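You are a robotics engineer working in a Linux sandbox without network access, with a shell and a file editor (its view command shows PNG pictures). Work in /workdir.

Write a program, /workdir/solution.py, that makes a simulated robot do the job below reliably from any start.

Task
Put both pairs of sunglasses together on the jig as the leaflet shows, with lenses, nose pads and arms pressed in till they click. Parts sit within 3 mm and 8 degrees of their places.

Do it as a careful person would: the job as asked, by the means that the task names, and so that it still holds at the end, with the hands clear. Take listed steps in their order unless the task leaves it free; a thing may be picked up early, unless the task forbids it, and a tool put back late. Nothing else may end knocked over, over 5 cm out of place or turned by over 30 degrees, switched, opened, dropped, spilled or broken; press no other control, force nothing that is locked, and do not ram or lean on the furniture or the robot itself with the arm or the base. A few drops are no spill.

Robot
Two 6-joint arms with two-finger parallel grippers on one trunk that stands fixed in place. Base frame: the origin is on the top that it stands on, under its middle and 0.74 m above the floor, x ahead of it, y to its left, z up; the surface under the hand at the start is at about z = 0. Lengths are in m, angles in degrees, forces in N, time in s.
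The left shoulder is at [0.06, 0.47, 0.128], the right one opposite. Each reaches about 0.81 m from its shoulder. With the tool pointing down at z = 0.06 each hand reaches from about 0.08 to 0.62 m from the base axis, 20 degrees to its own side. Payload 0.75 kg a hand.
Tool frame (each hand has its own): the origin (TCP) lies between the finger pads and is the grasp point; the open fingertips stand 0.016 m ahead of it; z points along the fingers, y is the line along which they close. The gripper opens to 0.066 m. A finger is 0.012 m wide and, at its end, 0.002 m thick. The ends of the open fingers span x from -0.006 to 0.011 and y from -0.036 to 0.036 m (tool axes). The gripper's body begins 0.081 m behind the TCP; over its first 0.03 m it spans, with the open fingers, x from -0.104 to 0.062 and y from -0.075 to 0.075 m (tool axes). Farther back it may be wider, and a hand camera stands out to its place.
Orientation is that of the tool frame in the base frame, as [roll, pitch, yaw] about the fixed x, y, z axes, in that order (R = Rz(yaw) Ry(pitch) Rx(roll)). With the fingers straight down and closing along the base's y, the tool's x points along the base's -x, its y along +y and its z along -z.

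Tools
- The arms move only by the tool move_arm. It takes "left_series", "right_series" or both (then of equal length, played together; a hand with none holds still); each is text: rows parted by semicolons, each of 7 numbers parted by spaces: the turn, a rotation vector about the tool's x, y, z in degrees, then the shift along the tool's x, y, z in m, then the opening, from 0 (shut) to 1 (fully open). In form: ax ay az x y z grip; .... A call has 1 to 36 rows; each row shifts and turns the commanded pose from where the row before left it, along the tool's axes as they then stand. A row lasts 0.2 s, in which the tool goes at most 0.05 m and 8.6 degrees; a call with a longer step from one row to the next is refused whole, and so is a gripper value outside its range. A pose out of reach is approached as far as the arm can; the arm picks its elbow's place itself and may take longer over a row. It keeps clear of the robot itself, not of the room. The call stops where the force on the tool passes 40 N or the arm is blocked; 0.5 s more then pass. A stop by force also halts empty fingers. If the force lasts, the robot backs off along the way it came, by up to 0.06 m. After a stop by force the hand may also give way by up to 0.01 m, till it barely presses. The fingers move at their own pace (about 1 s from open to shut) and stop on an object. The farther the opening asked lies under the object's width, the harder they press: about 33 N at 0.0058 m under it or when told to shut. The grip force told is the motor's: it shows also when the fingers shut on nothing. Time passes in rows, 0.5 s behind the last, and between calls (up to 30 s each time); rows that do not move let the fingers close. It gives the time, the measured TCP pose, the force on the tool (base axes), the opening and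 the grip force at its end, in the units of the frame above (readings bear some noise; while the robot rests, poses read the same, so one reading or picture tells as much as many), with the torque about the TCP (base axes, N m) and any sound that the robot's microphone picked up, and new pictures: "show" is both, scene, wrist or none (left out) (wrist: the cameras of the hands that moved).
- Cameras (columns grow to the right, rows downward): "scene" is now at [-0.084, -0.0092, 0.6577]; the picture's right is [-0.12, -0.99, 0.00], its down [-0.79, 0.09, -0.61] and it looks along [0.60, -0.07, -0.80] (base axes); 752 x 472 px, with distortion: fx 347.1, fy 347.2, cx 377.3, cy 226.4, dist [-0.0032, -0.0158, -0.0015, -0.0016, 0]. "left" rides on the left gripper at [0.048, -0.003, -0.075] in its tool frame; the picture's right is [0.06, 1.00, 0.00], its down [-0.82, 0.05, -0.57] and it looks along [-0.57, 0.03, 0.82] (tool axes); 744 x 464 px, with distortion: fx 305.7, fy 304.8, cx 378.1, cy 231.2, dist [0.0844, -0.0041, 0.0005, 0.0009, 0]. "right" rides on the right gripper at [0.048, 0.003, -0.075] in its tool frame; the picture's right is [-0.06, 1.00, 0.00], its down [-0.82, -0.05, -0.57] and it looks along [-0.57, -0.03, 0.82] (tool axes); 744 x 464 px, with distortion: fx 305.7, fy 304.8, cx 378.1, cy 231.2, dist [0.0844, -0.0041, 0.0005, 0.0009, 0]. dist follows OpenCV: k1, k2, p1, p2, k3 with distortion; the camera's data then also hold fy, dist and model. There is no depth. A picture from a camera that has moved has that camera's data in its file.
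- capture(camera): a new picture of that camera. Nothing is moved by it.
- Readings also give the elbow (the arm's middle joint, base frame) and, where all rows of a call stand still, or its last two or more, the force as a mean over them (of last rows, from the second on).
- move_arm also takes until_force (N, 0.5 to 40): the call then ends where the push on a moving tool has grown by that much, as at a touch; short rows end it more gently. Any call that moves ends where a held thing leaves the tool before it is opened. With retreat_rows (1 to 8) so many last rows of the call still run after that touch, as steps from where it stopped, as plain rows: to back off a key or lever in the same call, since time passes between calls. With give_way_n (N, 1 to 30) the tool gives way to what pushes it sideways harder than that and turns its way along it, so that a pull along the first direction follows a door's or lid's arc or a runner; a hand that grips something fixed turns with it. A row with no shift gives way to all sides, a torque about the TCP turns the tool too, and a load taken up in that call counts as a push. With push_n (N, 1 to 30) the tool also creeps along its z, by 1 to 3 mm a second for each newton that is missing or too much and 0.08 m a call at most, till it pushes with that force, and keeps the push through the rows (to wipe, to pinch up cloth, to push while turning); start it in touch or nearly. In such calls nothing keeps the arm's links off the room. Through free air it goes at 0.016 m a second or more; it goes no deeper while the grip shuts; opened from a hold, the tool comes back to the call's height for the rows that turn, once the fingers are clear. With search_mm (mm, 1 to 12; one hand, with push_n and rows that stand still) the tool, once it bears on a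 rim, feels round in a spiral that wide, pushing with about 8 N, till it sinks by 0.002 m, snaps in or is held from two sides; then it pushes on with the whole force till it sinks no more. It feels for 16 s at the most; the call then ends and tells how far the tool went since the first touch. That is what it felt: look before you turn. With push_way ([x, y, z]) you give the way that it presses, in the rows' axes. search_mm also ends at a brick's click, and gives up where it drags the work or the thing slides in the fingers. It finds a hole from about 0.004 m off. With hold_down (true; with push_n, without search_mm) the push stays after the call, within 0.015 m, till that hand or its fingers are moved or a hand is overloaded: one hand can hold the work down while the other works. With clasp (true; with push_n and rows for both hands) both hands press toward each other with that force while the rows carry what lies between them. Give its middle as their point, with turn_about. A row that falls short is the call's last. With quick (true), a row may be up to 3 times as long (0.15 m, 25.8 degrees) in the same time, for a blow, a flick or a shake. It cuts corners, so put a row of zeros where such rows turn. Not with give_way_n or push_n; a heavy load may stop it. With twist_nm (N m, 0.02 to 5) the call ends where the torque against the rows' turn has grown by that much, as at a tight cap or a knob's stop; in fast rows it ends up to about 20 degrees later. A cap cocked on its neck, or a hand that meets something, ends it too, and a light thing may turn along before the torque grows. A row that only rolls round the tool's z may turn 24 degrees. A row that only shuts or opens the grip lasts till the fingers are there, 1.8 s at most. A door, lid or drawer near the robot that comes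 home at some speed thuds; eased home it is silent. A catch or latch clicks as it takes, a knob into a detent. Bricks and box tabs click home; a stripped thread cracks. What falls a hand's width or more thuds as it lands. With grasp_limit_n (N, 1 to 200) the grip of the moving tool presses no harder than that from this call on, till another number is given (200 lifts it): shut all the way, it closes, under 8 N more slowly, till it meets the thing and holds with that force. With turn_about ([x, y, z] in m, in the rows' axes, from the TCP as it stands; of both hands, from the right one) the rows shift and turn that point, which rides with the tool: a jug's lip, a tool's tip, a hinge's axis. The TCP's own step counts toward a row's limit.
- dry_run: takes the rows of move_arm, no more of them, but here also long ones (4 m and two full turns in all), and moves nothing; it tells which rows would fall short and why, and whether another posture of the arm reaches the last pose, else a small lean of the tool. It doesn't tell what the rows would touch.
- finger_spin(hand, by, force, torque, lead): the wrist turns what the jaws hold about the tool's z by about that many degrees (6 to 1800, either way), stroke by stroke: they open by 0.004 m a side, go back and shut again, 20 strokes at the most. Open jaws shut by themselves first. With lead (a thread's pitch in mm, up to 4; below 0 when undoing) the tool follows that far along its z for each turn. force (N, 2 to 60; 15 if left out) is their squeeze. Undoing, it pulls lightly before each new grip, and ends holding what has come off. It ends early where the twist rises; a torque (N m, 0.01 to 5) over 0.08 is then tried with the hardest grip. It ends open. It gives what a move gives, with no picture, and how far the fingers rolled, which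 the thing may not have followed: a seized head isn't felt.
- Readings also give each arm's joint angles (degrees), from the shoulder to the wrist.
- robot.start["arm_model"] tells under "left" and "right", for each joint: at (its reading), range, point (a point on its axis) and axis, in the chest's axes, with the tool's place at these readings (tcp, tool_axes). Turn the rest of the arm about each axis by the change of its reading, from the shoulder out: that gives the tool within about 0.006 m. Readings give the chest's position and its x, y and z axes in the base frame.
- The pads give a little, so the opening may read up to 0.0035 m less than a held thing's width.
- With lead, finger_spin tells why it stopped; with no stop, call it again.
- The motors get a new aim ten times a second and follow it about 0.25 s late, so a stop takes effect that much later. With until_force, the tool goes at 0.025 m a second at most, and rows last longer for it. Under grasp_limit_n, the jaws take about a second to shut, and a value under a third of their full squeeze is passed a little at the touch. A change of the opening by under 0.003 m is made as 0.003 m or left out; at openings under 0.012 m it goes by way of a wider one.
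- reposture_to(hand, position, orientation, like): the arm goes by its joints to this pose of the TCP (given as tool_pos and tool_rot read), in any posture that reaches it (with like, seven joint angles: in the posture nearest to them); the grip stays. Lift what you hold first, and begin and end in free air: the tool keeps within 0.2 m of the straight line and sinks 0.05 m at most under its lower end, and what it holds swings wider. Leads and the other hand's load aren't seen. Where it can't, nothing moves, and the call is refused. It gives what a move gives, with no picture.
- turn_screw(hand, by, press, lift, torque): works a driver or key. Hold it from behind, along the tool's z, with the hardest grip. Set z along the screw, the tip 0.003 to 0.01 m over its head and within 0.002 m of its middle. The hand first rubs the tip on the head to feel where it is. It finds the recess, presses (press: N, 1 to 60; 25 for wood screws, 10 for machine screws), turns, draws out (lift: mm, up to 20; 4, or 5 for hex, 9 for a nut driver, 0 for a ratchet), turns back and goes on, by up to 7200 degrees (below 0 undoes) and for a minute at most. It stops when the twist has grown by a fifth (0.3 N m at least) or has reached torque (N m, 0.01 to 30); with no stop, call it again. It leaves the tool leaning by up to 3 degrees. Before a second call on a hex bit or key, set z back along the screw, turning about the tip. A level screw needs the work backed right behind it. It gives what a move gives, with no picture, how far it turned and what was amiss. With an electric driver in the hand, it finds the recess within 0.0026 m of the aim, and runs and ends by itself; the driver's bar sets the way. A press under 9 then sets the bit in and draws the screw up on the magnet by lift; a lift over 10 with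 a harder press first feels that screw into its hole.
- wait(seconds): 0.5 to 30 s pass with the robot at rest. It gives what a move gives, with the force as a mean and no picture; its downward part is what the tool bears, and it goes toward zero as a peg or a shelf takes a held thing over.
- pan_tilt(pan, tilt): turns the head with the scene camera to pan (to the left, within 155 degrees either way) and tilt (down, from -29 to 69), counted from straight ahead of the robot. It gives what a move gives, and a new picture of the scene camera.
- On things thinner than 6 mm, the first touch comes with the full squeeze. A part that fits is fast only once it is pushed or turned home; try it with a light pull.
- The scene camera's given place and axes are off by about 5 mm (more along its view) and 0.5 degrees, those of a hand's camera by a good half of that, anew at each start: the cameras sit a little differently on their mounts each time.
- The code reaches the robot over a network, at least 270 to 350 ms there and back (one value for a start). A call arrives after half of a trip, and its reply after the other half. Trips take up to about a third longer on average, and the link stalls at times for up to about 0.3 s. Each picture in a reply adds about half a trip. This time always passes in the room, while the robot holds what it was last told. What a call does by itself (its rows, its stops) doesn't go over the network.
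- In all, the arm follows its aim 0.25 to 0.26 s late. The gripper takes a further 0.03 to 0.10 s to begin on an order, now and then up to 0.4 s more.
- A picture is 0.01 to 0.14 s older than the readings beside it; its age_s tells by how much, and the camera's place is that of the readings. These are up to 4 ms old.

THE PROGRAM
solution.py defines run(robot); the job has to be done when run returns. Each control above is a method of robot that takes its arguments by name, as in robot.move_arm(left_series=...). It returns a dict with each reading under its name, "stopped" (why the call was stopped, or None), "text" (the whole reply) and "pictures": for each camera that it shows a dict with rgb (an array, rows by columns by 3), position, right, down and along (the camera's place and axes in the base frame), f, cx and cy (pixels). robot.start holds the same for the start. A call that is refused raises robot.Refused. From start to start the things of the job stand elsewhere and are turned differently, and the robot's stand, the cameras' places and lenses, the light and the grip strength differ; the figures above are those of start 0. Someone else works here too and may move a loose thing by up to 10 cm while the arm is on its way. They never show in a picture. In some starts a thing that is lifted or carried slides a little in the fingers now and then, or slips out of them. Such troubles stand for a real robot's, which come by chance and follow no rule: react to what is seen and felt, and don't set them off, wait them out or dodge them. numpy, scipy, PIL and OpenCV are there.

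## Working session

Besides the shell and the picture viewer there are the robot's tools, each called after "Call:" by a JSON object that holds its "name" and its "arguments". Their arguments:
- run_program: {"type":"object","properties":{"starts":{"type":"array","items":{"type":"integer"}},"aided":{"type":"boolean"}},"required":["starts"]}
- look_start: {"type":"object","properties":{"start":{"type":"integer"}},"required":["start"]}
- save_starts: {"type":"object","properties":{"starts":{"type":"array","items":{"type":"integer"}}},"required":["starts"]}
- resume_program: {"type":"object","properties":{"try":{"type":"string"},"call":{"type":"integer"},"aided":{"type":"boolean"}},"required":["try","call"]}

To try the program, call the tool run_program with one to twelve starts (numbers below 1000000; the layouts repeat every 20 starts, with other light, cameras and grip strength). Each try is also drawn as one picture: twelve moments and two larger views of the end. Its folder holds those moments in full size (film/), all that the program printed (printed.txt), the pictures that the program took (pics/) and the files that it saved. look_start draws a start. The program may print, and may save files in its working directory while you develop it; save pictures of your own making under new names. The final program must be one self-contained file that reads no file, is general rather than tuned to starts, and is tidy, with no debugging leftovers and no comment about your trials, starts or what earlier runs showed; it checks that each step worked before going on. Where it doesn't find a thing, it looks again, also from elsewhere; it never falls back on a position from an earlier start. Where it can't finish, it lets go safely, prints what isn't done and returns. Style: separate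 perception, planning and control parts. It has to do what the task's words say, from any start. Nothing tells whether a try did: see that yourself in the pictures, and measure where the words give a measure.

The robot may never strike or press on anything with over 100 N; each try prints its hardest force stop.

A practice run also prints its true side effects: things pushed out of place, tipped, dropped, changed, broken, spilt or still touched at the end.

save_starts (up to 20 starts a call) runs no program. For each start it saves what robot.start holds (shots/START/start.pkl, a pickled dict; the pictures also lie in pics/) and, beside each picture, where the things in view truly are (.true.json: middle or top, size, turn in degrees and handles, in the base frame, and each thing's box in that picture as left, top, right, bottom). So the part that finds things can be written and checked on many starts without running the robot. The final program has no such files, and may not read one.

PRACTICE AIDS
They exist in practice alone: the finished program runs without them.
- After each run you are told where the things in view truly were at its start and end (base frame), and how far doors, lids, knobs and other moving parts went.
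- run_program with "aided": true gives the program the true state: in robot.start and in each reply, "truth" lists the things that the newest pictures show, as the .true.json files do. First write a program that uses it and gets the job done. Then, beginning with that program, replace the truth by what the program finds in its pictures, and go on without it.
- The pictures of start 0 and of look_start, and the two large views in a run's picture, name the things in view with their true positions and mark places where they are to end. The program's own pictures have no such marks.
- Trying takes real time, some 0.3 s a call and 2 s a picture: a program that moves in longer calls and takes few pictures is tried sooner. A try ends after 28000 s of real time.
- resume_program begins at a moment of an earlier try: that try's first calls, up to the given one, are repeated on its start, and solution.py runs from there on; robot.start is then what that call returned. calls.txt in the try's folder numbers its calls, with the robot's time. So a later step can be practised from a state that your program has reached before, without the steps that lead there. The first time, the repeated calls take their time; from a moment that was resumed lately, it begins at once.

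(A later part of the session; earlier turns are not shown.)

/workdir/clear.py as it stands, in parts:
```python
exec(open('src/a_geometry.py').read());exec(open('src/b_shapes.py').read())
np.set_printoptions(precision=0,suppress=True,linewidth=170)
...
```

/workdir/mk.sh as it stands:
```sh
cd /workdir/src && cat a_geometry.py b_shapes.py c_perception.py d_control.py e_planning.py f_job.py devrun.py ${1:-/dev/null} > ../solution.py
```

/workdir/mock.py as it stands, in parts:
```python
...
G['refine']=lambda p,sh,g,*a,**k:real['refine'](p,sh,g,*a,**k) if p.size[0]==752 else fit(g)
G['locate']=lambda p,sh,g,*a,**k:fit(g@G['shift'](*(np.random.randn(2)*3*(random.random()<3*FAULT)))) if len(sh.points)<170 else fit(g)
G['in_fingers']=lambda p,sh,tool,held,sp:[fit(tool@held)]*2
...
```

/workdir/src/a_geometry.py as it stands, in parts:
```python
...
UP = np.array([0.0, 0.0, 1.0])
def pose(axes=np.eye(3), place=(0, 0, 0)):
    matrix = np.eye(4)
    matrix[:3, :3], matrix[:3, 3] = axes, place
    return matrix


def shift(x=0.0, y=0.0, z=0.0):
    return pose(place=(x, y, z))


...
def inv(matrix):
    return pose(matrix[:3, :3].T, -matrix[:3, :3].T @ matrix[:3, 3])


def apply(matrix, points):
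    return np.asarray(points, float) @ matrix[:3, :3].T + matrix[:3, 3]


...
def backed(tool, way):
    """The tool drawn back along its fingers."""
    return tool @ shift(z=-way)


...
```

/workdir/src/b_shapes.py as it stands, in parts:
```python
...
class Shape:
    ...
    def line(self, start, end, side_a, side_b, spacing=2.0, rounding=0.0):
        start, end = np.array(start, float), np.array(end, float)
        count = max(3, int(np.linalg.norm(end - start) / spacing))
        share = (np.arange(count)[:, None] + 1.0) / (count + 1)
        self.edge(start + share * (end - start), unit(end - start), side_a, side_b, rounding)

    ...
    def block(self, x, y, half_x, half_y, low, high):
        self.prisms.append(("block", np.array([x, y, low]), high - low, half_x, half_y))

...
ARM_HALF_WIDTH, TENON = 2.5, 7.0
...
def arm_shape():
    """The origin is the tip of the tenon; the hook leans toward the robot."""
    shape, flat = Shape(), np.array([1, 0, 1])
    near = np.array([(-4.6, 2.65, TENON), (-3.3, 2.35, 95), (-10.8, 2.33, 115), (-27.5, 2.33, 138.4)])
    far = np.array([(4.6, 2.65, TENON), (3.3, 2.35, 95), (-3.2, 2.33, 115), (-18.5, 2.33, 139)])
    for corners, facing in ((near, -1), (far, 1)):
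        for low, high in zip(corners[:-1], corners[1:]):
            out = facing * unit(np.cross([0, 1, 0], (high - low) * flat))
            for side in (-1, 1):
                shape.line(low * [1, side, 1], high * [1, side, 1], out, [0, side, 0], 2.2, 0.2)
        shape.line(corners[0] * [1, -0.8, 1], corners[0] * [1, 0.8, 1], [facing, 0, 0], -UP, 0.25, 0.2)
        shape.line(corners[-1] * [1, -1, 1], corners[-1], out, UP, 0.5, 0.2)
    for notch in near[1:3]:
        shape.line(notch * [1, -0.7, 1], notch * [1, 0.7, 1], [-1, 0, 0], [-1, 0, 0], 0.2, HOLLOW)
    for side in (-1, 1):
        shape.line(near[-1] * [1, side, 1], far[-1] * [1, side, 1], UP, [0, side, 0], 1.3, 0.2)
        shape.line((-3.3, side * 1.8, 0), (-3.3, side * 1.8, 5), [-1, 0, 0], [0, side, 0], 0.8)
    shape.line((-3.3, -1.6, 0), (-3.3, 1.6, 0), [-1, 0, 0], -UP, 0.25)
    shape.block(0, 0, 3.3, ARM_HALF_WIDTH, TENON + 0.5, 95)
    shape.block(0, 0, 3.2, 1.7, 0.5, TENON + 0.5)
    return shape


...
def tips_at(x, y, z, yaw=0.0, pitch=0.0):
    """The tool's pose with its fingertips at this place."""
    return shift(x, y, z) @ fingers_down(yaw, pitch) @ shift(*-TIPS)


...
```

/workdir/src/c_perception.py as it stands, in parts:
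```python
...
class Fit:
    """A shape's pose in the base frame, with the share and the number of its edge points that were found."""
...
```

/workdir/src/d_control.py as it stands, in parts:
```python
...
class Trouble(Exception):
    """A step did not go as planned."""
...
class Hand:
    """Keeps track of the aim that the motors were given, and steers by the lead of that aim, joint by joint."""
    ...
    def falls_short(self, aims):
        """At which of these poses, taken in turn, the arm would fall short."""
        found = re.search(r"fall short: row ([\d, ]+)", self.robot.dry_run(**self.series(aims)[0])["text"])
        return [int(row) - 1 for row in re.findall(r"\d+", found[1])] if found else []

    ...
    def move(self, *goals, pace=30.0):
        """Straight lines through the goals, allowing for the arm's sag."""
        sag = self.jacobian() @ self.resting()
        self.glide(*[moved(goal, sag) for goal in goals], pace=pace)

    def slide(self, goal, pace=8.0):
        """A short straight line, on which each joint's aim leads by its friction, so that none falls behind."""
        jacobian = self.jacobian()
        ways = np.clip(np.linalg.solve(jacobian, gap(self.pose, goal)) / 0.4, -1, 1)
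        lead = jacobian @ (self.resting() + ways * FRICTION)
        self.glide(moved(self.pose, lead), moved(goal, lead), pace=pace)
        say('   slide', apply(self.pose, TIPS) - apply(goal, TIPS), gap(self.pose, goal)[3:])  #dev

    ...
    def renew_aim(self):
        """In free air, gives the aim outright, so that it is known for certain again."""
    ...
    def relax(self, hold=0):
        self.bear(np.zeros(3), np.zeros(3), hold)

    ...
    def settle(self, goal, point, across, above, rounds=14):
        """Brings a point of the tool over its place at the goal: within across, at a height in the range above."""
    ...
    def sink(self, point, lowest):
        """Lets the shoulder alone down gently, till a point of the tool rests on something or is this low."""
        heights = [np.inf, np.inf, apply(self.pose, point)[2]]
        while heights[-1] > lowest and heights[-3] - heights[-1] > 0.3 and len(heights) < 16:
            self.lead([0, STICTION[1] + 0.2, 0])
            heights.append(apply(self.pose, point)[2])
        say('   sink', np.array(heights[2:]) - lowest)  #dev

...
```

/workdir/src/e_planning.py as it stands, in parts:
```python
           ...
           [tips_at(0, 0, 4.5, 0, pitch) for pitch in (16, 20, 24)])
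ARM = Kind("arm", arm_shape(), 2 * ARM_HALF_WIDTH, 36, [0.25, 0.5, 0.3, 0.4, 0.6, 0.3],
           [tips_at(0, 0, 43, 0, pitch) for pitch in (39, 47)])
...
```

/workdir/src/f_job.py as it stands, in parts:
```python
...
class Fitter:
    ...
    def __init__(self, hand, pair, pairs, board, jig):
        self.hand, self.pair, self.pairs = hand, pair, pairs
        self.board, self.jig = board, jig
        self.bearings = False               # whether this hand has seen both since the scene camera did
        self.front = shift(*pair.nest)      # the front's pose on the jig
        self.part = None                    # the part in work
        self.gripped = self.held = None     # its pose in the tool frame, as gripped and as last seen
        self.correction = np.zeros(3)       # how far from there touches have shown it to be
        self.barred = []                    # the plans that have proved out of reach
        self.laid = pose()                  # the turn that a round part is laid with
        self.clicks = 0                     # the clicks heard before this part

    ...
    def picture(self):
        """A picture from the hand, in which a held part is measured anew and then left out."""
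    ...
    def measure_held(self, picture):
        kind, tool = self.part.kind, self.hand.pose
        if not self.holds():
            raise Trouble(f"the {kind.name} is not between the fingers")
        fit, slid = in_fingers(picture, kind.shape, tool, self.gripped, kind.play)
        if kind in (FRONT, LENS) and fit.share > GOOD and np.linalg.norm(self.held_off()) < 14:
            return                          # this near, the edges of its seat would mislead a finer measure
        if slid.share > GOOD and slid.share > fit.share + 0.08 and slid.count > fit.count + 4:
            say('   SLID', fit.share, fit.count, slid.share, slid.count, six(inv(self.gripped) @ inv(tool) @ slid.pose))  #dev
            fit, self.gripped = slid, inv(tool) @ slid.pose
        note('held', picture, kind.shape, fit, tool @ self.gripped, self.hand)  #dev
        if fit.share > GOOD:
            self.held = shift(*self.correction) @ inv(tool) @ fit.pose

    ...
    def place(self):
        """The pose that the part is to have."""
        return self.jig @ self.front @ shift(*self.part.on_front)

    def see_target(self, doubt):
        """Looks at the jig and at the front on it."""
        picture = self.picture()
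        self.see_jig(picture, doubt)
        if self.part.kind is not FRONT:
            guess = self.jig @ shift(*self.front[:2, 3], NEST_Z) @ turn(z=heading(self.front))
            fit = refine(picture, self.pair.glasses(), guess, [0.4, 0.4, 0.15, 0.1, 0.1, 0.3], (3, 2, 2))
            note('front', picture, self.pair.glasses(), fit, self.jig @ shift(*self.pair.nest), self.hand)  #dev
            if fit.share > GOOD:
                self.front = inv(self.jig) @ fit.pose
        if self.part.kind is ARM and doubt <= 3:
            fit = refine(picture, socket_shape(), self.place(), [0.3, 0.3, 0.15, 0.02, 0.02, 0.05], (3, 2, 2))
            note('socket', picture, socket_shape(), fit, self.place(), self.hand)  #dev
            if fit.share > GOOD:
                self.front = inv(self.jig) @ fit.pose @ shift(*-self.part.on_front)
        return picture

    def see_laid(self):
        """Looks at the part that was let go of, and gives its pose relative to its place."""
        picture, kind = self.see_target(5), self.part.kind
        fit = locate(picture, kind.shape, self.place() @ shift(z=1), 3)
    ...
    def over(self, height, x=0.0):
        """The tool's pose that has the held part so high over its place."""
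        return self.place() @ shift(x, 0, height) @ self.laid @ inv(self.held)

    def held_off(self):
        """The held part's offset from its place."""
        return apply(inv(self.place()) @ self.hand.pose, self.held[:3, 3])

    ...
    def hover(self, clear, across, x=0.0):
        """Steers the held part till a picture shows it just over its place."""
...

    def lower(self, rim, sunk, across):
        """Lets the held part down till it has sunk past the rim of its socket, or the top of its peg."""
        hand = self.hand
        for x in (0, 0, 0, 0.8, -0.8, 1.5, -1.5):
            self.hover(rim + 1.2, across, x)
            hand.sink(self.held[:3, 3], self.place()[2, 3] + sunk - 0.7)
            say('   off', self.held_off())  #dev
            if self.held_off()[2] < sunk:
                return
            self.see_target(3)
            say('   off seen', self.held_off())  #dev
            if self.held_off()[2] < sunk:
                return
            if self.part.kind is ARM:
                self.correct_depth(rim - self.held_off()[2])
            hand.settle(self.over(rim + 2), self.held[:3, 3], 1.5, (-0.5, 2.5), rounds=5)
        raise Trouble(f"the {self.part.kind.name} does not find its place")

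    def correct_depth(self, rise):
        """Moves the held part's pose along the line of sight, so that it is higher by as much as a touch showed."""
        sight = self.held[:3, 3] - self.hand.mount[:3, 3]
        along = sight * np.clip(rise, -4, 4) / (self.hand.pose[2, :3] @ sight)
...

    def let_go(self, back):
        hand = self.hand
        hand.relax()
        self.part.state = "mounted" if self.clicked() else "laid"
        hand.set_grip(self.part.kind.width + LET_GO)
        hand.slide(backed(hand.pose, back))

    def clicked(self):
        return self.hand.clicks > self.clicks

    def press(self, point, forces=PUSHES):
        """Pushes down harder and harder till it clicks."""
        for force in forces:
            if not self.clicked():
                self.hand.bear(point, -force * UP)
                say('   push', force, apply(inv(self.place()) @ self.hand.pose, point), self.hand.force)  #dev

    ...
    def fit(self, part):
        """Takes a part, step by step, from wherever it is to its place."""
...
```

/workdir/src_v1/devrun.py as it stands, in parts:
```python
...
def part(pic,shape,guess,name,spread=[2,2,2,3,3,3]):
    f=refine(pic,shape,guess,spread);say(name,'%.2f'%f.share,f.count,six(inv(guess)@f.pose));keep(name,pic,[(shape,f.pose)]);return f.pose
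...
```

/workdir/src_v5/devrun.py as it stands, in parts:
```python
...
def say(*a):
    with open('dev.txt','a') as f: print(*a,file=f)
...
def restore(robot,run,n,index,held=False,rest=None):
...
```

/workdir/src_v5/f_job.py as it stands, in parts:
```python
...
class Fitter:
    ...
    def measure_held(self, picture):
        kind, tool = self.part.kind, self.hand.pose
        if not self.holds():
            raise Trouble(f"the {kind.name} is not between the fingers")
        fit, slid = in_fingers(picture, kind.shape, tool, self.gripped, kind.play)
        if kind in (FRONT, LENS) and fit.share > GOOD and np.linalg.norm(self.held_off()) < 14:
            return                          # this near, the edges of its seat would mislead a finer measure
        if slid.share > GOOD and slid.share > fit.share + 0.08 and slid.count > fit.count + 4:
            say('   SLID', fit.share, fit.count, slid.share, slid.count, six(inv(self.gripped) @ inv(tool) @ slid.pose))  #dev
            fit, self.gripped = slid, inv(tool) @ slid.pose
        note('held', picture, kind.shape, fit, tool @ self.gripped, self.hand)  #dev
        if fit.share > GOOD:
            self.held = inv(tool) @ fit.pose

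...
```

View /workdir/pics/a.png

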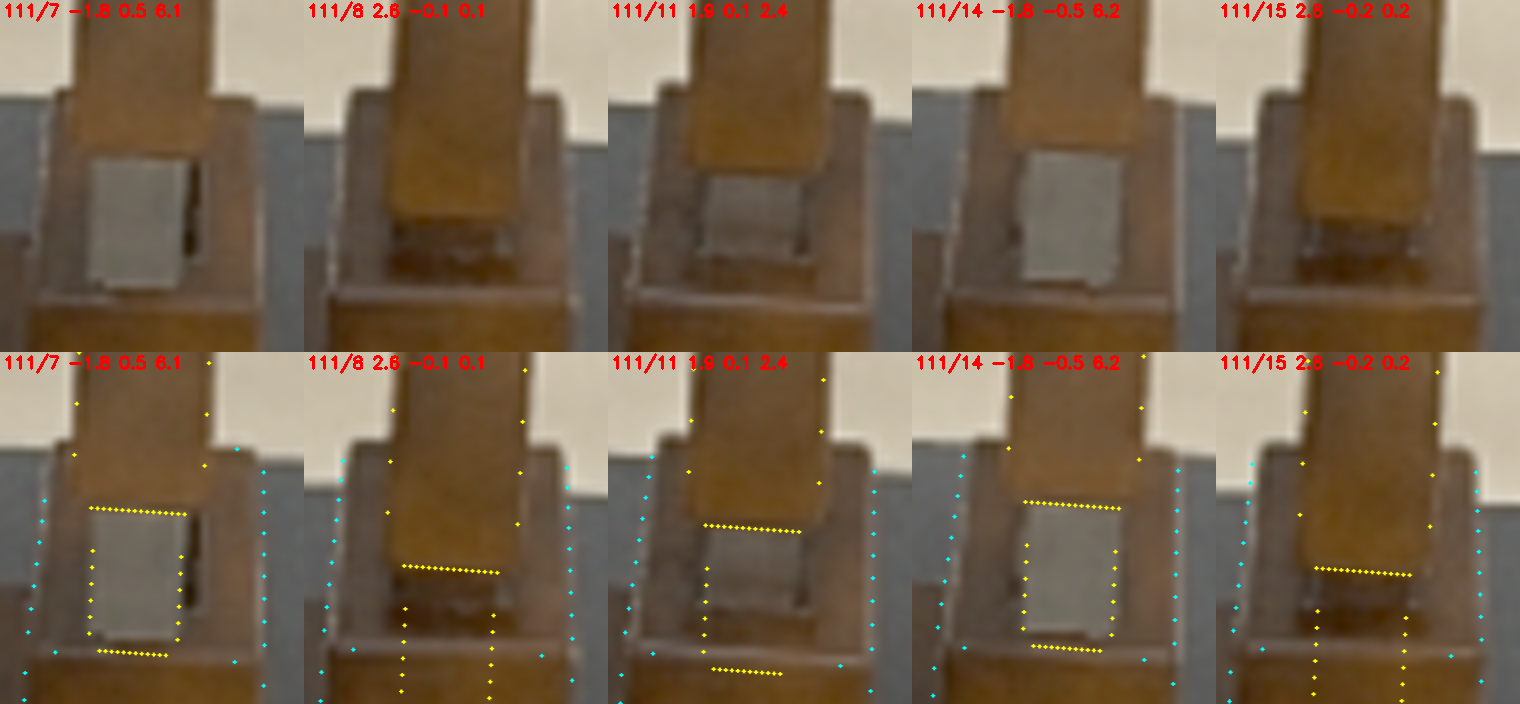

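```bash
cd /workdir && cat > src/exp.py <<'E'
def run(robot):
    run,n,index='040_start111',49,4
    F=restore(robot,run,n,index,held=True);h=F.hand
    h.slide(shift(z=70)@h.pose)
    F.picture()
    tip=apply(h.pose,F.held[:3,3]);print(tip)
    g=Hand(robot,'right');g.renew_aim()
    for back,yaw in ((90,80),(45,80),(25,80)):
        goal=backed(tips_at(*(tip+[0,0,-3]),yaw,58),back)
        print(g.falls_short([goal]))
        g.move(goal)
        p=g.picture();cv2.imwrite(f'side{back}.png',p.rgb[::-1,::-1,::-1])
E
sh mk.sh exp.py
```

```text
(no output)
```

Call:
{"name": "resume_program", "arguments": {"try": "040_start111", "call": 274}}

```text
start 111: the program ran to its end; ended at 575 s after 13 calls; force stops 0; side effects: tortoise arm1 is still touched; picture: runs/043_start111/film.png
truly, at the start (base frame, m): tortoiseshell sunglasses front middle [0.31, 0.445, 0.026], turned -122.0 degrees; coral sunglasses front middle [0.173, -0.23, 0.026], turned -79.0 degrees; green lens middle [0.39, 0.455, 0.023], turned -122.0 degrees; green lens middle [0.337, 0.37, 0.023], turned -122.0 degrees; orange nose pad middle [0.363, 0.413, 0.025], turned -122.0 degrees; tortoiseshell sunglasses arm middle [0.419, 0.419, 0.08], turned -122.0 degrees; tortoiseshell sunglasses arm middle [0.382, 0.359, 0.08], turned -122.0 degrees; blue lens middle [0.225, -0.169, 0.023], turned -79.0 degrees; blue lens middle [0.245, -0.267, 0.023], turned -79.0 degrees; white nose pad middle [0.235, -0.218, 0.025], turned -79.0 degrees; coral sunglasses arm middle [0.271, -0.175, 0.08], turned -79.0 degrees; coral sunglasses arm middle [0.285, -0.243, 0.08], turned -79.0 degrees; tortoiseshell parts board middle [0.357, 0.417, 0.022], turned -122.0 degrees;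 camera middle [0.66, -0.37, 0.044], turned -75.0 degrees; coral parts board middle [0.227, -0.219, 0.022], turned -79.0 degrees; succulent middle [0.65, 0.6, 0.053], turned -75.0 degrees
truly, at the end (base frame, m): tortoiseshell sunglasses front middle [0.349, 0.185, 0.036], turned -90.0 degrees; coral sunglasses front middle [0.173, -0.23, 0.026], turned -79.0 degrees; green lens middle [0.349, 0.219, 0.034], turned 77.0 degrees; green lens middle [0.349, 0.152, 0.034], turned 103.0 degrees; orange nose pad middle [0.355, 0.185, 0.041], turned -90.0 degrees; tortoiseshell sunglasses arm middle [0.413, 0.418, 0.079], turned -123.0 degrees; tortoiseshell sunglasses arm middle [0.35, 0.115, 0.18], turned -91.0 degrees; blue lens middle [0.225, -0.169, 0.023], turned -79.0 degrees; blue lens middle [0.245, -0.267, 0.023], turned -79.0 degrees; white nose pad middle [0.235, -0.218, 0.025], turned -79.0 degrees; coral sunglasses arm middle [0.271, -0.175, 0.08], turned -79.0 degrees; coral sunglasses arm middle [0.285, -0.243, 0.08], turned -79.0 degrees; sunglasses jig middle [0.35, 0.1, 0.018], turned -90.0 degrees; leaflet middle [0.588, 0.046, 0.133], turned -106.0 degrees; coral parts board middle [0.227, -0.219, 0.022], turned -79.0 degrees; tortoiseshell parts board middle [0.351, 0.417, 0.022], turned -123.0 degrees
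[356.88 103.58 111.13]
[]
[]
[]
```

```bash
cd /workdir && ls runs/043_start111; python - <<'E'
import cv2,numpy as np
ims=[cv2.imread(f'runs/043_start111/side{b}.png') for b in (45,25)]
cv2.imwrite('pics/a.png',np.hstack(ims))
E
```

```text
calls.txt
dev.txt
film
film.png
log.pkl
pics
printed.txt
side25.png
side45.png
side90.png
solution.py
trace.pkl
```

View /workdir/pics/a.png

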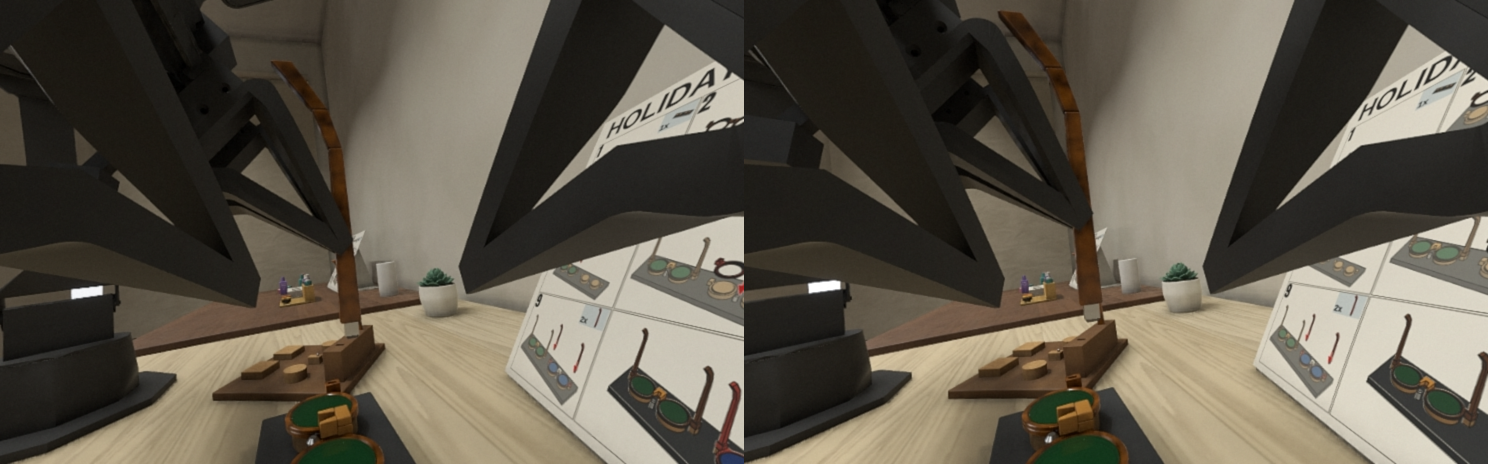

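```bash
cd /workdir && python - <<'E'
import cv2,numpy as np
im=cv2.imread('runs/043_start111/side25.png');im=(255*(im/255.)**.6).astype(np.uint8)
a=cv2.resize(im[280:335,325:375],None,fx=14,fy=14,interpolation=cv2.INTER_CUBIC)
b=cv2.resize(im[170:324,290:390],None,fx=5,fy=5,interpolation=cv2.INTER_CUBIC)
cv2.imwrite('pics/a.png',np.hstack([a,b]))
E
```

```text
(no output)
```

View /workdir/pics/a.png

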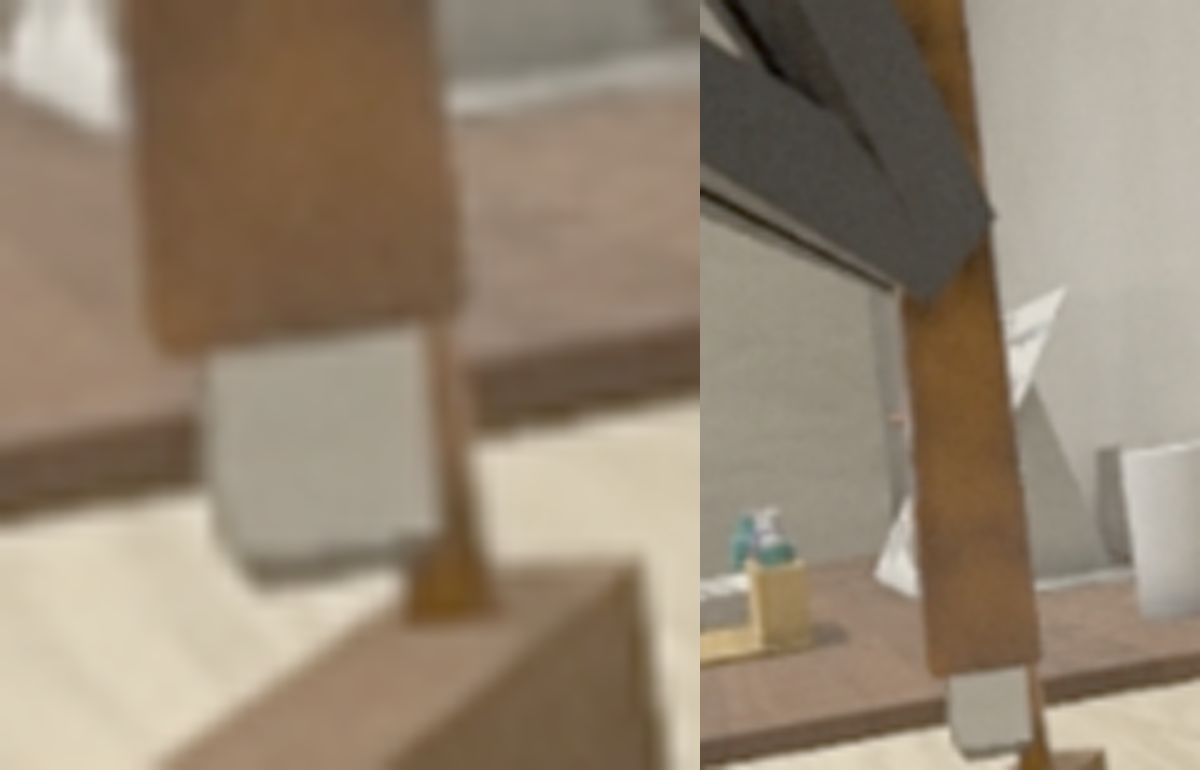

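```bash
cd /workdir && python - <<'E'
import re
def sub(f,a,b):
    s=open(f).read();assert s.count(a)==1,(f,a,s.count(a));open(f,'w').write(s.replace(a,b))
f='src/b_shapes.py'
sub(f,"shape.line((-3.3, side * 1.8, 0), (-3.3, side * 1.8, 5), [-1, 0, 0], [0, side, 0], 0.8)","shape.line((-3.3, side * 1.8, 0.8), (-3.3, side * 1.8, 5.2), [-1, 0, 0], [0, side, 0], 0.7)")
sub(f,"shape.line((-3.3, -1.6, 0), (-3.3, 1.6, 0), [-1, 0, 0], -UP, 0.25)","shape.line((-3.3, -1.4, 0.8), (-3.3, 1.4, 0.8), [-1, 0, 0], -UP, 0.25)")
sub(f,"shape.block(0, 0, 3.2, 1.7, 0.5, TENON + 0.5)","shape.block(0, 0, 3.2, 1.7, 1.0, TENON + 0.5)")
sub('src/e_planning.py',"[0.25, 0.5, 0.3, 0.4, 0.6, 0.3]","[0.25, 0.5, 0.3, 0.4, 1.2, 0.3]")
f='src/f_job.py'
sub(f,"        self.correction = np.zeros(3)       # how far from there touches have shown it to be\n","        self.felt = None                    # the height of its place, once a touch has shown it\n")
sub(f,"self.held = shift(*self.correction) @ inv(tool) @ fit.pose","self.held = inv(tool) @ fit.pose")
sub(f,"        self.correction = np.zeros(3)\n        p0","        self.felt = None\n        p0")
sub(f,"""                self.front = inv(self.jig) @ fit.pose @ shift(*-self.part.on_front)
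""","""                self.front = inv(self.jig) @ fit.pose @ shift(*-self.part.on_front)
            if self.felt is not None and self.part.state == "held":      # a touch tells the distance better
                sight = self.place()[:3, 3] + TENON * UP - picture.pose[:3, 3]
                say('   felt', '%.2f' % (self.felt - self.place()[2, 3]))  #dev
                self.jig = shift(*sight * np.clip(self.felt - self.place()[2, 3], -3, 3) / sight[2]) @ self.jig
""")
s=open(f).read()
a=s.index("    def lower(self");b=s.index("    def let_go")
s=s[:a]+'''    def lower(self, rim, sunk, across):
        """Lets the held part down till it has sunk past the rim of its socket, or the top of its peg."""
        hand = self.hand
        for x in (0, 0, 0, 0.8, -0.8, 1.5, -1.5):
            self.hover(rim + 1.2, across, x)
            hand.sink(self.held[:3, 3], self.place()[2, 3] + sunk - 0.7)
            touched = apply(hand.pose, self.held[:3, 3])[2]
            say('   off', self.held_off())  #dev
            if self.held_off()[2] < sunk:
                return
            self.press(self.held[:3, 3], (3, 5))            # over the chamfer
            self.see_target(3)
            say('   off seen', self.held_off())  #dev
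            if self.clicked() or self.held_off()[2] < sunk:
                return
            self.felt = touched - rim
            hand.relax()
            hand.settle(self.over(rim + 2), self.held[:3, 3], 1.5, (-0.5, 2.5), rounds=5)
        raise Trouble(f"the {self.part.kind.name} does not find its place")

'''+s[b:]
open(f,'w').write(s)
sub('mock.py',"G['locate']=lambda p,sh,g,*a,**k:fit(","G['locate']=lambda p,sh,g,*a,**k:Fit(g,.2,20) if a==(14,) and random.random()>FAULT else fit(")
E
sh mk.sh; for k in 4 9; do python mock.py $k; done; python mock.py 11 0.02 1
```

```text
m m m m m m m m m m m m
calls 1273 time 2230
m m m m m m m m m m m m
calls 1274 time 2233
m m m m m m m m m m m m
calls 1390 time 2420
```

Call:
{"name": "run_program", "arguments": {"starts": [102,103,104,108,109,111,114], "aided": true}}

```text
start 102: the program ran to its end; ended at 1404 s after 642 calls; force stops 0; side effects: tortoise arm1 is still touched; coral arm0 is still touched; picture: runs/044_start102/film.png
truly, at the start (base frame, m): tortoiseshell sunglasses front middle [0.277, 0.3, 0.026], turned -93.0 degrees; coral sunglasses front middle [0.244, -0.307, 0.026], turned -97.0 degrees; green lens middle [0.343, 0.346, 0.023], turned -93.0 degrees; green lens middle [0.337, 0.246, 0.023], turned -93.0 degrees; orange nose pad middle [0.339, 0.296, 0.025], turned -93.0 degrees; tortoiseshell sunglasses arm middle [0.386, 0.328, 0.08], turned -93.0 degrees; tortoiseshell sunglasses arm middle [0.382, 0.258, 0.08], turned -93.0 degrees; blue lens middle [0.313, -0.266, 0.023], turned -97.0 degrees; blue lens middle [0.3, -0.365, 0.023], turned -97.0 degrees; white nose pad middle [0.306, -0.315, 0.025], turned -97.0 degrees; coral sunglasses arm middle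 [0.355, -0.286, 0.08], turned -97.0 degrees; coral sunglasses arm middle [0.346, -0.356, 0.08], turned -97.0 degrees; sunglasses jig middle [0.35, 0.0, 0.018], turned -90.0 degrees; tortoiseshell parts board middle [0.332, 0.297, 0.022], turned -93.0 degrees; leaflet middle [0.559, 0.036, 0.133], turned -90.0 degrees; succulent middle [0.65, 0.5, 0.053], turned -75.0 degrees
truly, at the end (base frame, m): tortoiseshell sunglasses front middle [0.194, 0.491, 0.006], turned -86.0 degrees; coral sunglasses front middle [0.351, -0.084, 0.036], turned -90.0 degrees; green lens middle [0.192, 0.525, 0.004], turned 81.0 degrees; green lens middle [0.186, 0.426, 0.008], turned 163.0 degrees; orange nose pad middle [0.2, 0.492, 0.011], turned -85.0 degrees; tortoiseshell sunglasses arm middle [0.387, 0.327, 0.079], turned -93.0 degrees; tortoiseshell sunglasses arm middle [0.279, 0.442, 0.253], turned -91.0 degrees; blue lens middle [0.351, -0.051, 0.034], turned 78.0 degrees; blue lens middle [0.351, -0.118, 0.034], turned 104.0 degrees; white nose pad middle [0.356, -0.085, 0.041], turned -90.0 degrees; coral sunglasses arm middle [0.264, -0.442, 0.246], turned -93.0 degrees; coral sunglasses arm middle [0.346, -0.355, 0.08], turned -97.0 degrees; coral parts board middle [0.298, -0.314, 0.022], turned -97.0 degrees; tortoiseshell parts board middle [0.333, 0.296, 0.022], turned -93.0 degrees; succulent middle [0.65, 0.5, 0.053], turned -75.0 degrees
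Not done: the arm could not be fitted
Not done: the arm could not be fitted
m m m m h o m m m m h o

start 103: the program ran to its end; ended at 743 s after 370 calls; force stops 0; side effects: coral front is still touched; picture: runs/044_start103/film.png
truly, at the start (base frame, m): tortoiseshell sunglasses front middle [0.264, 0.32, 0.026], turned -66.0 degrees; coral sunglasses front middle [0.194, -0.351, 0.026], turned -60.0 degrees; green lens middle [0.301, 0.392, 0.023], turned -66.0 degrees; green lens middle [0.342, 0.301, 0.023], turned -66.0 degrees; orange nose pad middle [0.321, 0.346, 0.025], turned -66.0 degrees; tortoiseshell sunglasses arm middle [0.347, 0.396, 0.08], turned -66.0 degrees; tortoiseshell sunglasses arm middle [0.376, 0.332, 0.08], turned -66.0 degrees; blue lens middle [0.224, -0.276, 0.023], turned -60.0 degrees; blue lens middle [0.274, -0.363, 0.023], turned -60.0 degrees; white nose pad middle [0.248, -0.32, 0.025], turned -60.0 degrees; coral sunglasses arm middle [0.27, -0.267, 0.08], turned -60.0 degrees; coral sunglasses arm middle [0.304, -0.328, 0.08], turned -60.0 degrees; sunglasses jig middle [0.35, 0.0, 0.018], turned -90.0 degrees; tortoiseshell parts board middle [0.314, 0.343, 0.022], turned -66.0 degrees; leaflet middle [0.571, -0.027, 0.133], turned -98.0 degrees; coral parts board middle [0.242, -0.324, 0.022], turned -60.0 degrees
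truly, at the end (base frame, m): tortoiseshell sunglasses front middle [0.35, 0.086, 0.036], turned -91.0 degrees; coral sunglasses front middle [0.29, -0.431, 0.233], turned 18.0 degrees; green lens middle [0.351, 0.119, 0.034], turned 75.0 degrees; green lens middle [0.35, 0.052, 0.034], turned 100.0 degrees; orange nose pad middle [0.356, 0.086, 0.041], turned -91.0 degrees; tortoiseshell sunglasses arm middle [0.353, 0.151, 0.103], turned -90.0 degrees; tortoiseshell sunglasses arm middle [0.351, 0.02, 0.103], turned -91.0 degrees; blue lens middle [0.224, -0.276, 0.023], turned -60.0 degrees; blue lens middle [0.274, -0.363, 0.023], turned -60.0 degrees; white nose pad middle [0.248, -0.32, 0.025], turned -60.0 degrees; coral sunglasses arm middle [0.27, -0.267, 0.08], turned -60.0 degrees; coral sunglasses arm middle [0.304, -0.328, 0.08], turned -60.0 degrees; tortoiseshell parts board middle [0.314, 0.342, 0.022], turned -66.0 degrees; coral parts board middle [0.242, -0.324, 0.022], turned -60.0 degrees; succulent middle [0.65, 0.5, 0.053], turned -75.0 degrees
Not done: the front could not be fitted
m m m m m m h o o o o o

start 104: the program ran to its end; ended at 1246 s after 842 calls; force stops 0; side effects: tortoise arm1 is still touched; picture: runs/044_start104/film.png
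truly, at the start (base frame, m): tortoiseshell sunglasses front middle [0.104, 0.225, 0.026], turned -89.0 degrees; coral sunglasses front middle [0.258, -0.427, 0.026], turned -86.0 degrees; green lens middle [0.166, 0.276, 0.023], turned -89.0 degrees; green lens middle [0.168, 0.176, 0.023], turned -89.0 degrees; orange nose pad middle [0.166, 0.226, 0.025], turned -89.0 degrees; tortoiseshell sunglasses arm middle [0.211, 0.261, 0.08], turned -89.0 degrees; tortoiseshell sunglasses arm middle [0.211, 0.191, 0.08], turned -89.0 degrees; blue lens middle [0.317, -0.373, 0.023], turned -86.0 degrees; blue lens middle [0.324, -0.472, 0.023], turned -86.0 degrees; white nose pad middle [0.32, -0.423, 0.025], turned -86.0 degrees; coral sunglasses arm middle [0.362, -0.384, 0.08], turned -86.0 degrees; coral sunglasses arm middle [0.367, -0.454, 0.08], turned -86.0 degrees; leaflet middle [0.469, -0.03, 0.133], turned -78.0 degrees; sunglasses jig middle [0.2, -0.1, 0.018], turned -90.0 degrees; tortoiseshell parts board middle [0.159, 0.225, 0.022], turned -89.0 degrees; coral parts board middle [0.313, -0.423, 0.022], turned -86.0 degrees
truly, at the end (base frame, m): tortoiseshell sunglasses front middle [0.199, -0.014, 0.036], turned -90.0 degrees; coral sunglasses front middle [0.2, -0.186, 0.036], turned -90.0 degrees; green lens middle [0.199, 0.019, 0.034], turned 77.0 degrees; green lens middle [0.199, -0.048, 0.034], turned 102.0 degrees; orange nose pad middle [0.205, -0.014, 0.041], turned -90.0 degrees; tortoiseshell sunglasses arm middle [0.209, 0.261, 0.08], turned -89.0 degrees; tortoiseshell sunglasses arm middle [0.266, 0.436, 0.257], turned -87.0 degrees; blue lens middle [0.2, -0.152, 0.034], turned 77.0 degrees; blue lens middle [0.201, -0.219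, 0.034], turned 112.0 degrees; white nose pad middle [0.206, -0.186, 0.041], turned -89.0 degrees; coral sunglasses arm middle [0.201, -0.12, 0.103], turned -90.0 degrees; coral sunglasses arm middle [0.202, -0.252, 0.103], turned -88.0 degrees; coral parts board middle [0.31, -0.419, 0.022], turned -85.0 degrees; succulent middle [0.5, 0.4, 0.053], turned -75.0 degrees; tortoiseshell parts board middle [0.158, 0.226, 0.022], turned -89.0 degrees; camera middle [0.51, -0.57, 0.044], turned -75.0 degrees
Not done: the arm could not be fitted
m m m m h o m m m m m m

start 108: the program ran to its end; ended at 1114 s after 577 calls; force stops 3, the hardest at 78 N; side effects: none; picture: runs/044_start108/film.png
truly, at the start (base frame, m): tortoiseshell sunglasses front middle [0.34, 0.211, 0.026], turned -52.0 degrees; coral sunglasses front middle [0.208, -0.409, 0.026], turned -97.0 degrees; green lens middle [0.359, 0.289, 0.023], turned -52.0 degrees; green lens middle [0.421, 0.211, 0.023], turned -52.0 degrees; orange nose pad middle [0.389, 0.25, 0.025], turned -52.0 degrees; tortoiseshell sunglasses arm middle [0.403, 0.305, 0.08], turned -52.0 degrees; tortoiseshell sunglasses arm middle [0.446, 0.25, 0.08], turned -52.0 degrees; blue lens middle [0.277, -0.367, 0.023], turned -97.0 degrees; blue lens middle [0.264, -0.466, 0.023], turned -97.0 degrees; white nose pad middle [0.27, -0.417, 0.025], turned -97.0 degrees; coral sunglasses arm middle [0.319, -0.387, 0.08], turned -97.0 degrees; coral sunglasses arm middle [0.31, -0.457, 0.08], turned -97.0 degrees; sunglasses jig middle [0.35, -0.1, 0.018], turned -90.0 degrees; tortoiseshell parts board middle [0.384, 0.245, 0.022], turned -52.0 degrees; leaflet middle [0.543, -0.132, 0.133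], turned -91.0 degrees; coral parts board middle [0.263, -0.416, 0.022], turned -97.0 degrees
truly, at the end (base frame, m): tortoiseshell sunglasses front middle [0.35, -0.014, 0.036], turned -90.0 degrees; coral sunglasses front middle [0.351, -0.185, 0.036], turned -90.0 degrees; green lens middle [0.35, 0.019, 0.034], turned -120.0 degrees; green lens middle [0.35, -0.048, 0.034], turned 103.0 degrees; orange nose pad middle [0.356, -0.014, 0.041], turned -90.0 degrees; tortoiseshell sunglasses arm middle [0.352, 0.051, 0.103], turned -91.0 degrees; tortoiseshell sunglasses arm middle [0.351, -0.08, 0.103], turned -91.0 degrees; blue lens middle [0.351, -0.151, 0.034], turned 77.0 degrees; blue lens middle [0.33, -0.321, 0.008], turned -149.0 degrees; white nose pad middle [0.283, -0.415, 0.025], turned -92.0 degrees; coral sunglasses arm middle [0.328, -0.381, 0.079], turned -92.0 degrees; coral sunglasses arm middle [0.326, -0.45, 0.079], turned -92.0 degrees; coral parts board middle [0.276, -0.415, 0.022], turned -92.0 degrees; tortoiseshell parts board middle [0.382, 0.246, 0.022], turned -51.0 degrees; sunglasses jig middle [0.35, -0.1, 0.018], turned -90.0 degrees; succulent middle [0.65, 0.4, 0.053], turned -75.0 degrees
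Not done: the lens could not be fitted
m m m m m m m m l o o o

start 109: the program ran to its end; ended at 1523 s after 687 calls; force stops 0; side effects: none; picture: runs/044_start109/film.png
truly, at the start (base frame, m): tortoiseshell sunglasses front middle [0.132, 0.188, 0.026], turned -88.0 degrees; coral sunglasses front middle [0.27, -0.431, 0.026], turned -70.0 degrees; green lens middle [0.194, 0.24, 0.023], turned -88.0 degrees; green lens middle [0.197, 0.14, 0.023], turned -88.0 degrees; orange nose pad middle [0.195, 0.19, 0.025], turned -88.0 degrees; tortoiseshell sunglasses arm middle [0.238, 0.227, 0.08], turned -88.0 degrees; tortoiseshell sunglasses arm middle [0.241, 0.157, 0.08], turned -88.0 degrees; blue lens middle [0.312, -0.362, 0.023], turned -70.0 degrees; blue lens middle [0.347, -0.456, 0.023], turned -70.0 degrees; white nose pad middle [0.329, -0.409, 0.025], turned -70.0 degrees; coral sunglasses arm middle [0.359, -0.361, 0.08], turned -70.0 degrees; coral sunglasses arm middle [0.383, -0.426, 0.08], turned -70.0 degrees; sunglasses jig middle [0.3, -0.1, 0.018], turned -90.0 degrees; tortoiseshell parts board middle [0.187, 0.19, 0.022], turned -88.0 degrees; leaflet middle [0.588, -0.098, 0.133], turned -96.0 degrees; coral parts board middle [0.322, -0.412, 0.022], turned -70.0 degrees
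truly, at the end (base frame, m): tortoiseshell sunglasses front middle [0.3, -0.016, 0.036], turned -91.0 degrees; coral sunglasses front middle [0.301, -0.185, 0.036], turned -90.0 degrees; green lens middle [0.301, 0.018, 0.034], turned 58.0 degrees; green lens middle [0.299, -0.049, 0.034], turned 101.0 degrees; orange nose pad middle [0.305, -0.016, 0.041], turned -91.0 degrees; tortoiseshell sunglasses arm middle [0.303, 0.049, 0.103], turned -89.0 degrees; tortoiseshell sunglasses arm middle [0.3, -0.081, 0.103], turned -91.0 degrees; blue lens middle [0.301, -0.151, 0.034], turned 78.0 degrees; blue lens middle [0.301, -0.219, 0.036], turned 133.0 degrees; white nose pad middle [0.329, -0.409, 0.025], turned -70.0 degrees; coral sunglasses arm middle [0.359, -0.361, 0.08], turned -70.0 degrees; coral sunglasses arm middle [0.383, -0.426, 0.08], turned -70.0 degrees; coral parts board middle [0.322, -0.412, 0.022], turned -70.0 degrees; tortoiseshell parts board middle [0.186, 0.193, 0.022], turned -87.0 degrees; succulent middle [0.6, 0.4, 0.053], turned -75.0 degrees; sunglasses jig middle [0.3, -0.1, 0.018], turned -90.0 degrees
Not done: the lens could not be fitted
m m m m m m m m l o o o

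start 111: the program ran to its end; ended at 1125 s after 506 calls; force stops 0; side effects: none; picture: runs/044_start111/film.png
truly, at the start (base frame, m): tortoiseshell sunglasses front middle [0.31, 0.445, 0.026], turned -122.0 degrees; coral sunglasses front middle [0.173, -0.23, 0.026], turned -79.0 degrees; green lens middle [0.39, 0.455, 0.023], turned -122.0 degrees; green lens middle [0.337, 0.37, 0.023], turned -122.0 degrees; orange nose pad middle [0.363, 0.413, 0.025], turned -122.0 degrees; tortoiseshell sunglasses arm middle [0.419, 0.419, 0.08], turned -122.0 degrees; tortoiseshell sunglasses arm middle [0.382, 0.359, 0.08], turned -122.0 degrees; blue lens middle [0.225, -0.169, 0.023], turned -79.0 degrees; blue lens middle [0.245, -0.267, 0.023], turned -79.0 degrees; white nose pad middle [0.235, -0.218, 0.025], turned -79.0 degrees; coral sunglasses arm middle [0.271, -0.175, 0.08], turned -79.0 degrees; coral sunglasses arm middle [0.285, -0.243, 0.08], turned -79.0 degrees; tortoiseshell parts board middle [0.357, 0.417, 0.022], turned -122.0 degrees; camera middle [0.66, -0.37, 0.044], turned -75.0 degrees; coral parts board middle [0.227, -0.219, 0.022], turned -79.0 degrees; succulent middle [0.65, 0.6, 0.053], turned -75.0 degrees
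truly, at the end (base frame, m): tortoiseshell sunglasses front middle [0.35, 0.186, 0.036], turned -89.0 degrees; coral sunglasses front middle [0.35, 0.015, 0.036], turned -90.0 degrees; green lens middle [0.349, 0.219, 0.034], turned 77.0 degrees; green lens middle [0.351, 0.152, 0.034], turned 105.0 degrees; orange nose pad middle [0.356, 0.186, 0.041], turned -89.0 degrees; tortoiseshell sunglasses arm middle [0.35, 0.252, 0.103], turned -89.0 degrees; tortoiseshell sunglasses arm middle [0.353, 0.121, 0.103], turned -89.0 degrees; blue lens middle [0.225, -0.169, 0.023], turned -79.0 degrees; blue lens middle [0.245, -0.267, 0.023], turned -79.0 degrees; white nose pad middle [0.235, -0.218, 0.025], turned -79.0 degrees; coral sunglasses arm middle [0.271, -0.175, 0.08], turned -79.0 degrees; coral sunglasses arm middle [0.285, -0.243, 0.08], turned -79.0 degrees; tortoiseshell parts board middle [0.356, 0.417, 0.022], turned -121.0 degrees; coral parts board middle [0.227, -0.219, 0.022], turned -79.0 degrees; sunglasses jig middle [0.35, 0.101, 0.018], turned -90.0 degrees
Not done: the front could not be fitted
m m m m m m l o o o o o

start 114: the program ran to its end; ended at 1483 s after 759 calls; force stops 3, the hardest at 60 N; side effects: coral arm0 is still touched; picture: runs/044_start114/film.png
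truly, at the start (base frame, m): tortoiseshell sunglasses front middle [0.22, 0.2, 0.026], turned -87.0 degrees; coral sunglasses front middle [0.205, -0.429, 0.026], turned -98.0 degrees; green lens middle [0.28, 0.254, 0.023], turned -87.0 degrees; green lens middle [0.286, 0.154, 0.023], turned -87.0 degrees; orange nose pad middle [0.282, 0.204, 0.025], turned -87.0 degrees; tortoiseshell sunglasses arm middle [0.325, 0.241, 0.08], turned -87.0 degrees; tortoiseshell sunglasses arm middle [0.329, 0.171, 0.08], turned -87.0 degrees; blue lens middle [0.275, -0.388, 0.023], turned -98.0 degrees; blue lens middle [0.26, -0.487, 0.023], turned -98.0 degrees; white nose pad middle [0.267, -0.438, 0.025], turned -98.0 degrees; coral sunglasses arm middle [0.316, -0.41, 0.08], turned -98.0 degrees; coral sunglasses arm middle [0.306, -0.479, 0.08], turned -98.0 degrees; tortoiseshell parts board middle [0.275, 0.203, 0.022], turned -87.0 degrees; sunglasses jig middle [0.35, -0.1, 0.018], turned -90.0 degrees; leaflet middle [0.569, -0.207, 0.133], turned -92.0 degrees; coral parts board middle [0.259, -0.437, 0.022], turned -98.0 degrees
truly, at the end (base frame, m): tortoiseshell sunglasses front middle [0.39, -0.006, 0.046], turned -88.0 degrees; coral sunglasses front middle [0.35, -0.184, 0.036], turned -90.0 degrees; green lens middle [0.388, 0.027, 0.046], turned -102.0 degrees; green lens middle [0.39, -0.039, 0.046], turned 95.0 degrees; orange nose pad middle [0.396, -0.006, 0.042], turned -88.0 degrees; tortoiseshell sunglasses arm middle [0.454, 0.062, 0.062], turned -88.0 degrees; tortoiseshell sunglasses arm middle [0.458, -0.069, 0.062], turned -88.0 degrees; blue lens middle [0.301, -0.378, 0.02], turned -110.0 degrees; blue lens middle [0.35, -0.218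, 0.034], turned 128.0 degrees; white nose pad middle [0.356, -0.184, 0.041], turned -89.0 degrees; coral sunglasses arm middle [0.272, -0.439, 0.257], turned -89.0 degrees; coral sunglasses arm middle [0.317, -0.48, 0.079], turned -95.0 degrees; coral parts board middle [0.269, -0.439, 0.022], turned -95.0 degrees; tortoiseshell parts board middle [0.273, 0.205, 0.022], turned -86.0 degrees; leaflet middle [0.569, -0.207, 0.133], turned -92.0 degrees; sunglasses jig middle [0.349, -0.099, 0.018], turned -90.0 degrees
Not done: the arm could not be fitted
m m m m m m m l m m h o
```

```bash
cd /workdir && python rep.py 044 520
```

```text
runs/044_start102
   t-arm@439 S(2.9,1) o(1.2,0.3,3.0) !625.1 None ['heard: pop'] S(19.5,21) <the jig is not where it was> R <the jig is not where it was> R <the jig is not where it was> R <the jig is not where it was>
   c-arm@1232 <the jig is not where it was> R <the jig is not where it was> R !1346.3 None ['heard: thud, thud'] <the jig is not where it was> R S(6.1,3) <the jig is not where it was>
runs/044_start103
   c-front@9 <there is no way to a pose> <there is no way to a pose> <there is no way to a pose> <there is no way to a pose>
runs/044_start104
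   t-arm@431 <there is no way to a pose> <there is no way to a pose> <there is no way to a pose> <there is no way to a pose>
   c-front@9 laid loose laid mounted
runs/044_start108
   t-arm@467 o(-0.4,-1.6,7.2) o(-0.9,0.4,3.0) snap mounted
   c-lens@1003 !1053.8 stopped in row 6 (right hand): the held thing left the tool; the commanded pose  <the held thing left the tool; the comman> !1077.3 stopped in row 11 (right hand): the force on the tool passed its limit at 42 N ( <the force on the tool passed its limit a> !1089.9 stopped in row 13 (right hand): the force on the tool passed its limit at 62 N ( <the force on the tool passed its limit a> !1102.4 stopped in row 10 (right hand): the force on the tool passed its limit at 78 N ( <the force on the tool 
runs/044_start109
   t-nose@393 S(1.5,1) o(-0.7,1.0,3.9) o(-0.7,0.2,3.5) o(-0.7,-0.5,3.9) o(1.0,1.0,1.3) snap mounted
   t-arm@835 o(-0.1,0.2,6.2) o(0.4,0.8,1.2) snap mounted
   c-lens@1363 laid <the jig is not where it was> R <the jig is not where it was> R <the jig is not where it was> R <the jig is not where it was>
runs/044_start111
   c-front@7 <the jig is not where it was> R S(2.2,3) laid <the jig is not where it was> R loose laid <the jig is not where it was> R loose S(1.6,3) laid <the jig is not where it was>
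runs/044_start114
   c-lens@939 <there is no way to a pose> <the lens is not where it was>
   c-lens@1001 !1020.4 stopped in row 5 (right hand): the force on the tool passed its limit at 60 N (t <the force on the tool passed its limit a> !1041.7 stopped in row 6 (right hand): the force on the tool passed its limit at 46 N (t <the force on the tool passed its limit a> !1063.4 stopped in row 7 (right hand): the force on the tool passed its limit at 43 N (t <the force on the tool passed its limit a> laid snap mounted
   c-arm@1294 <the jig is not where it was> R <the jig is not where it was> R S(3.5,4) <the jig is not where it was> R <the jig is not where it was>
```

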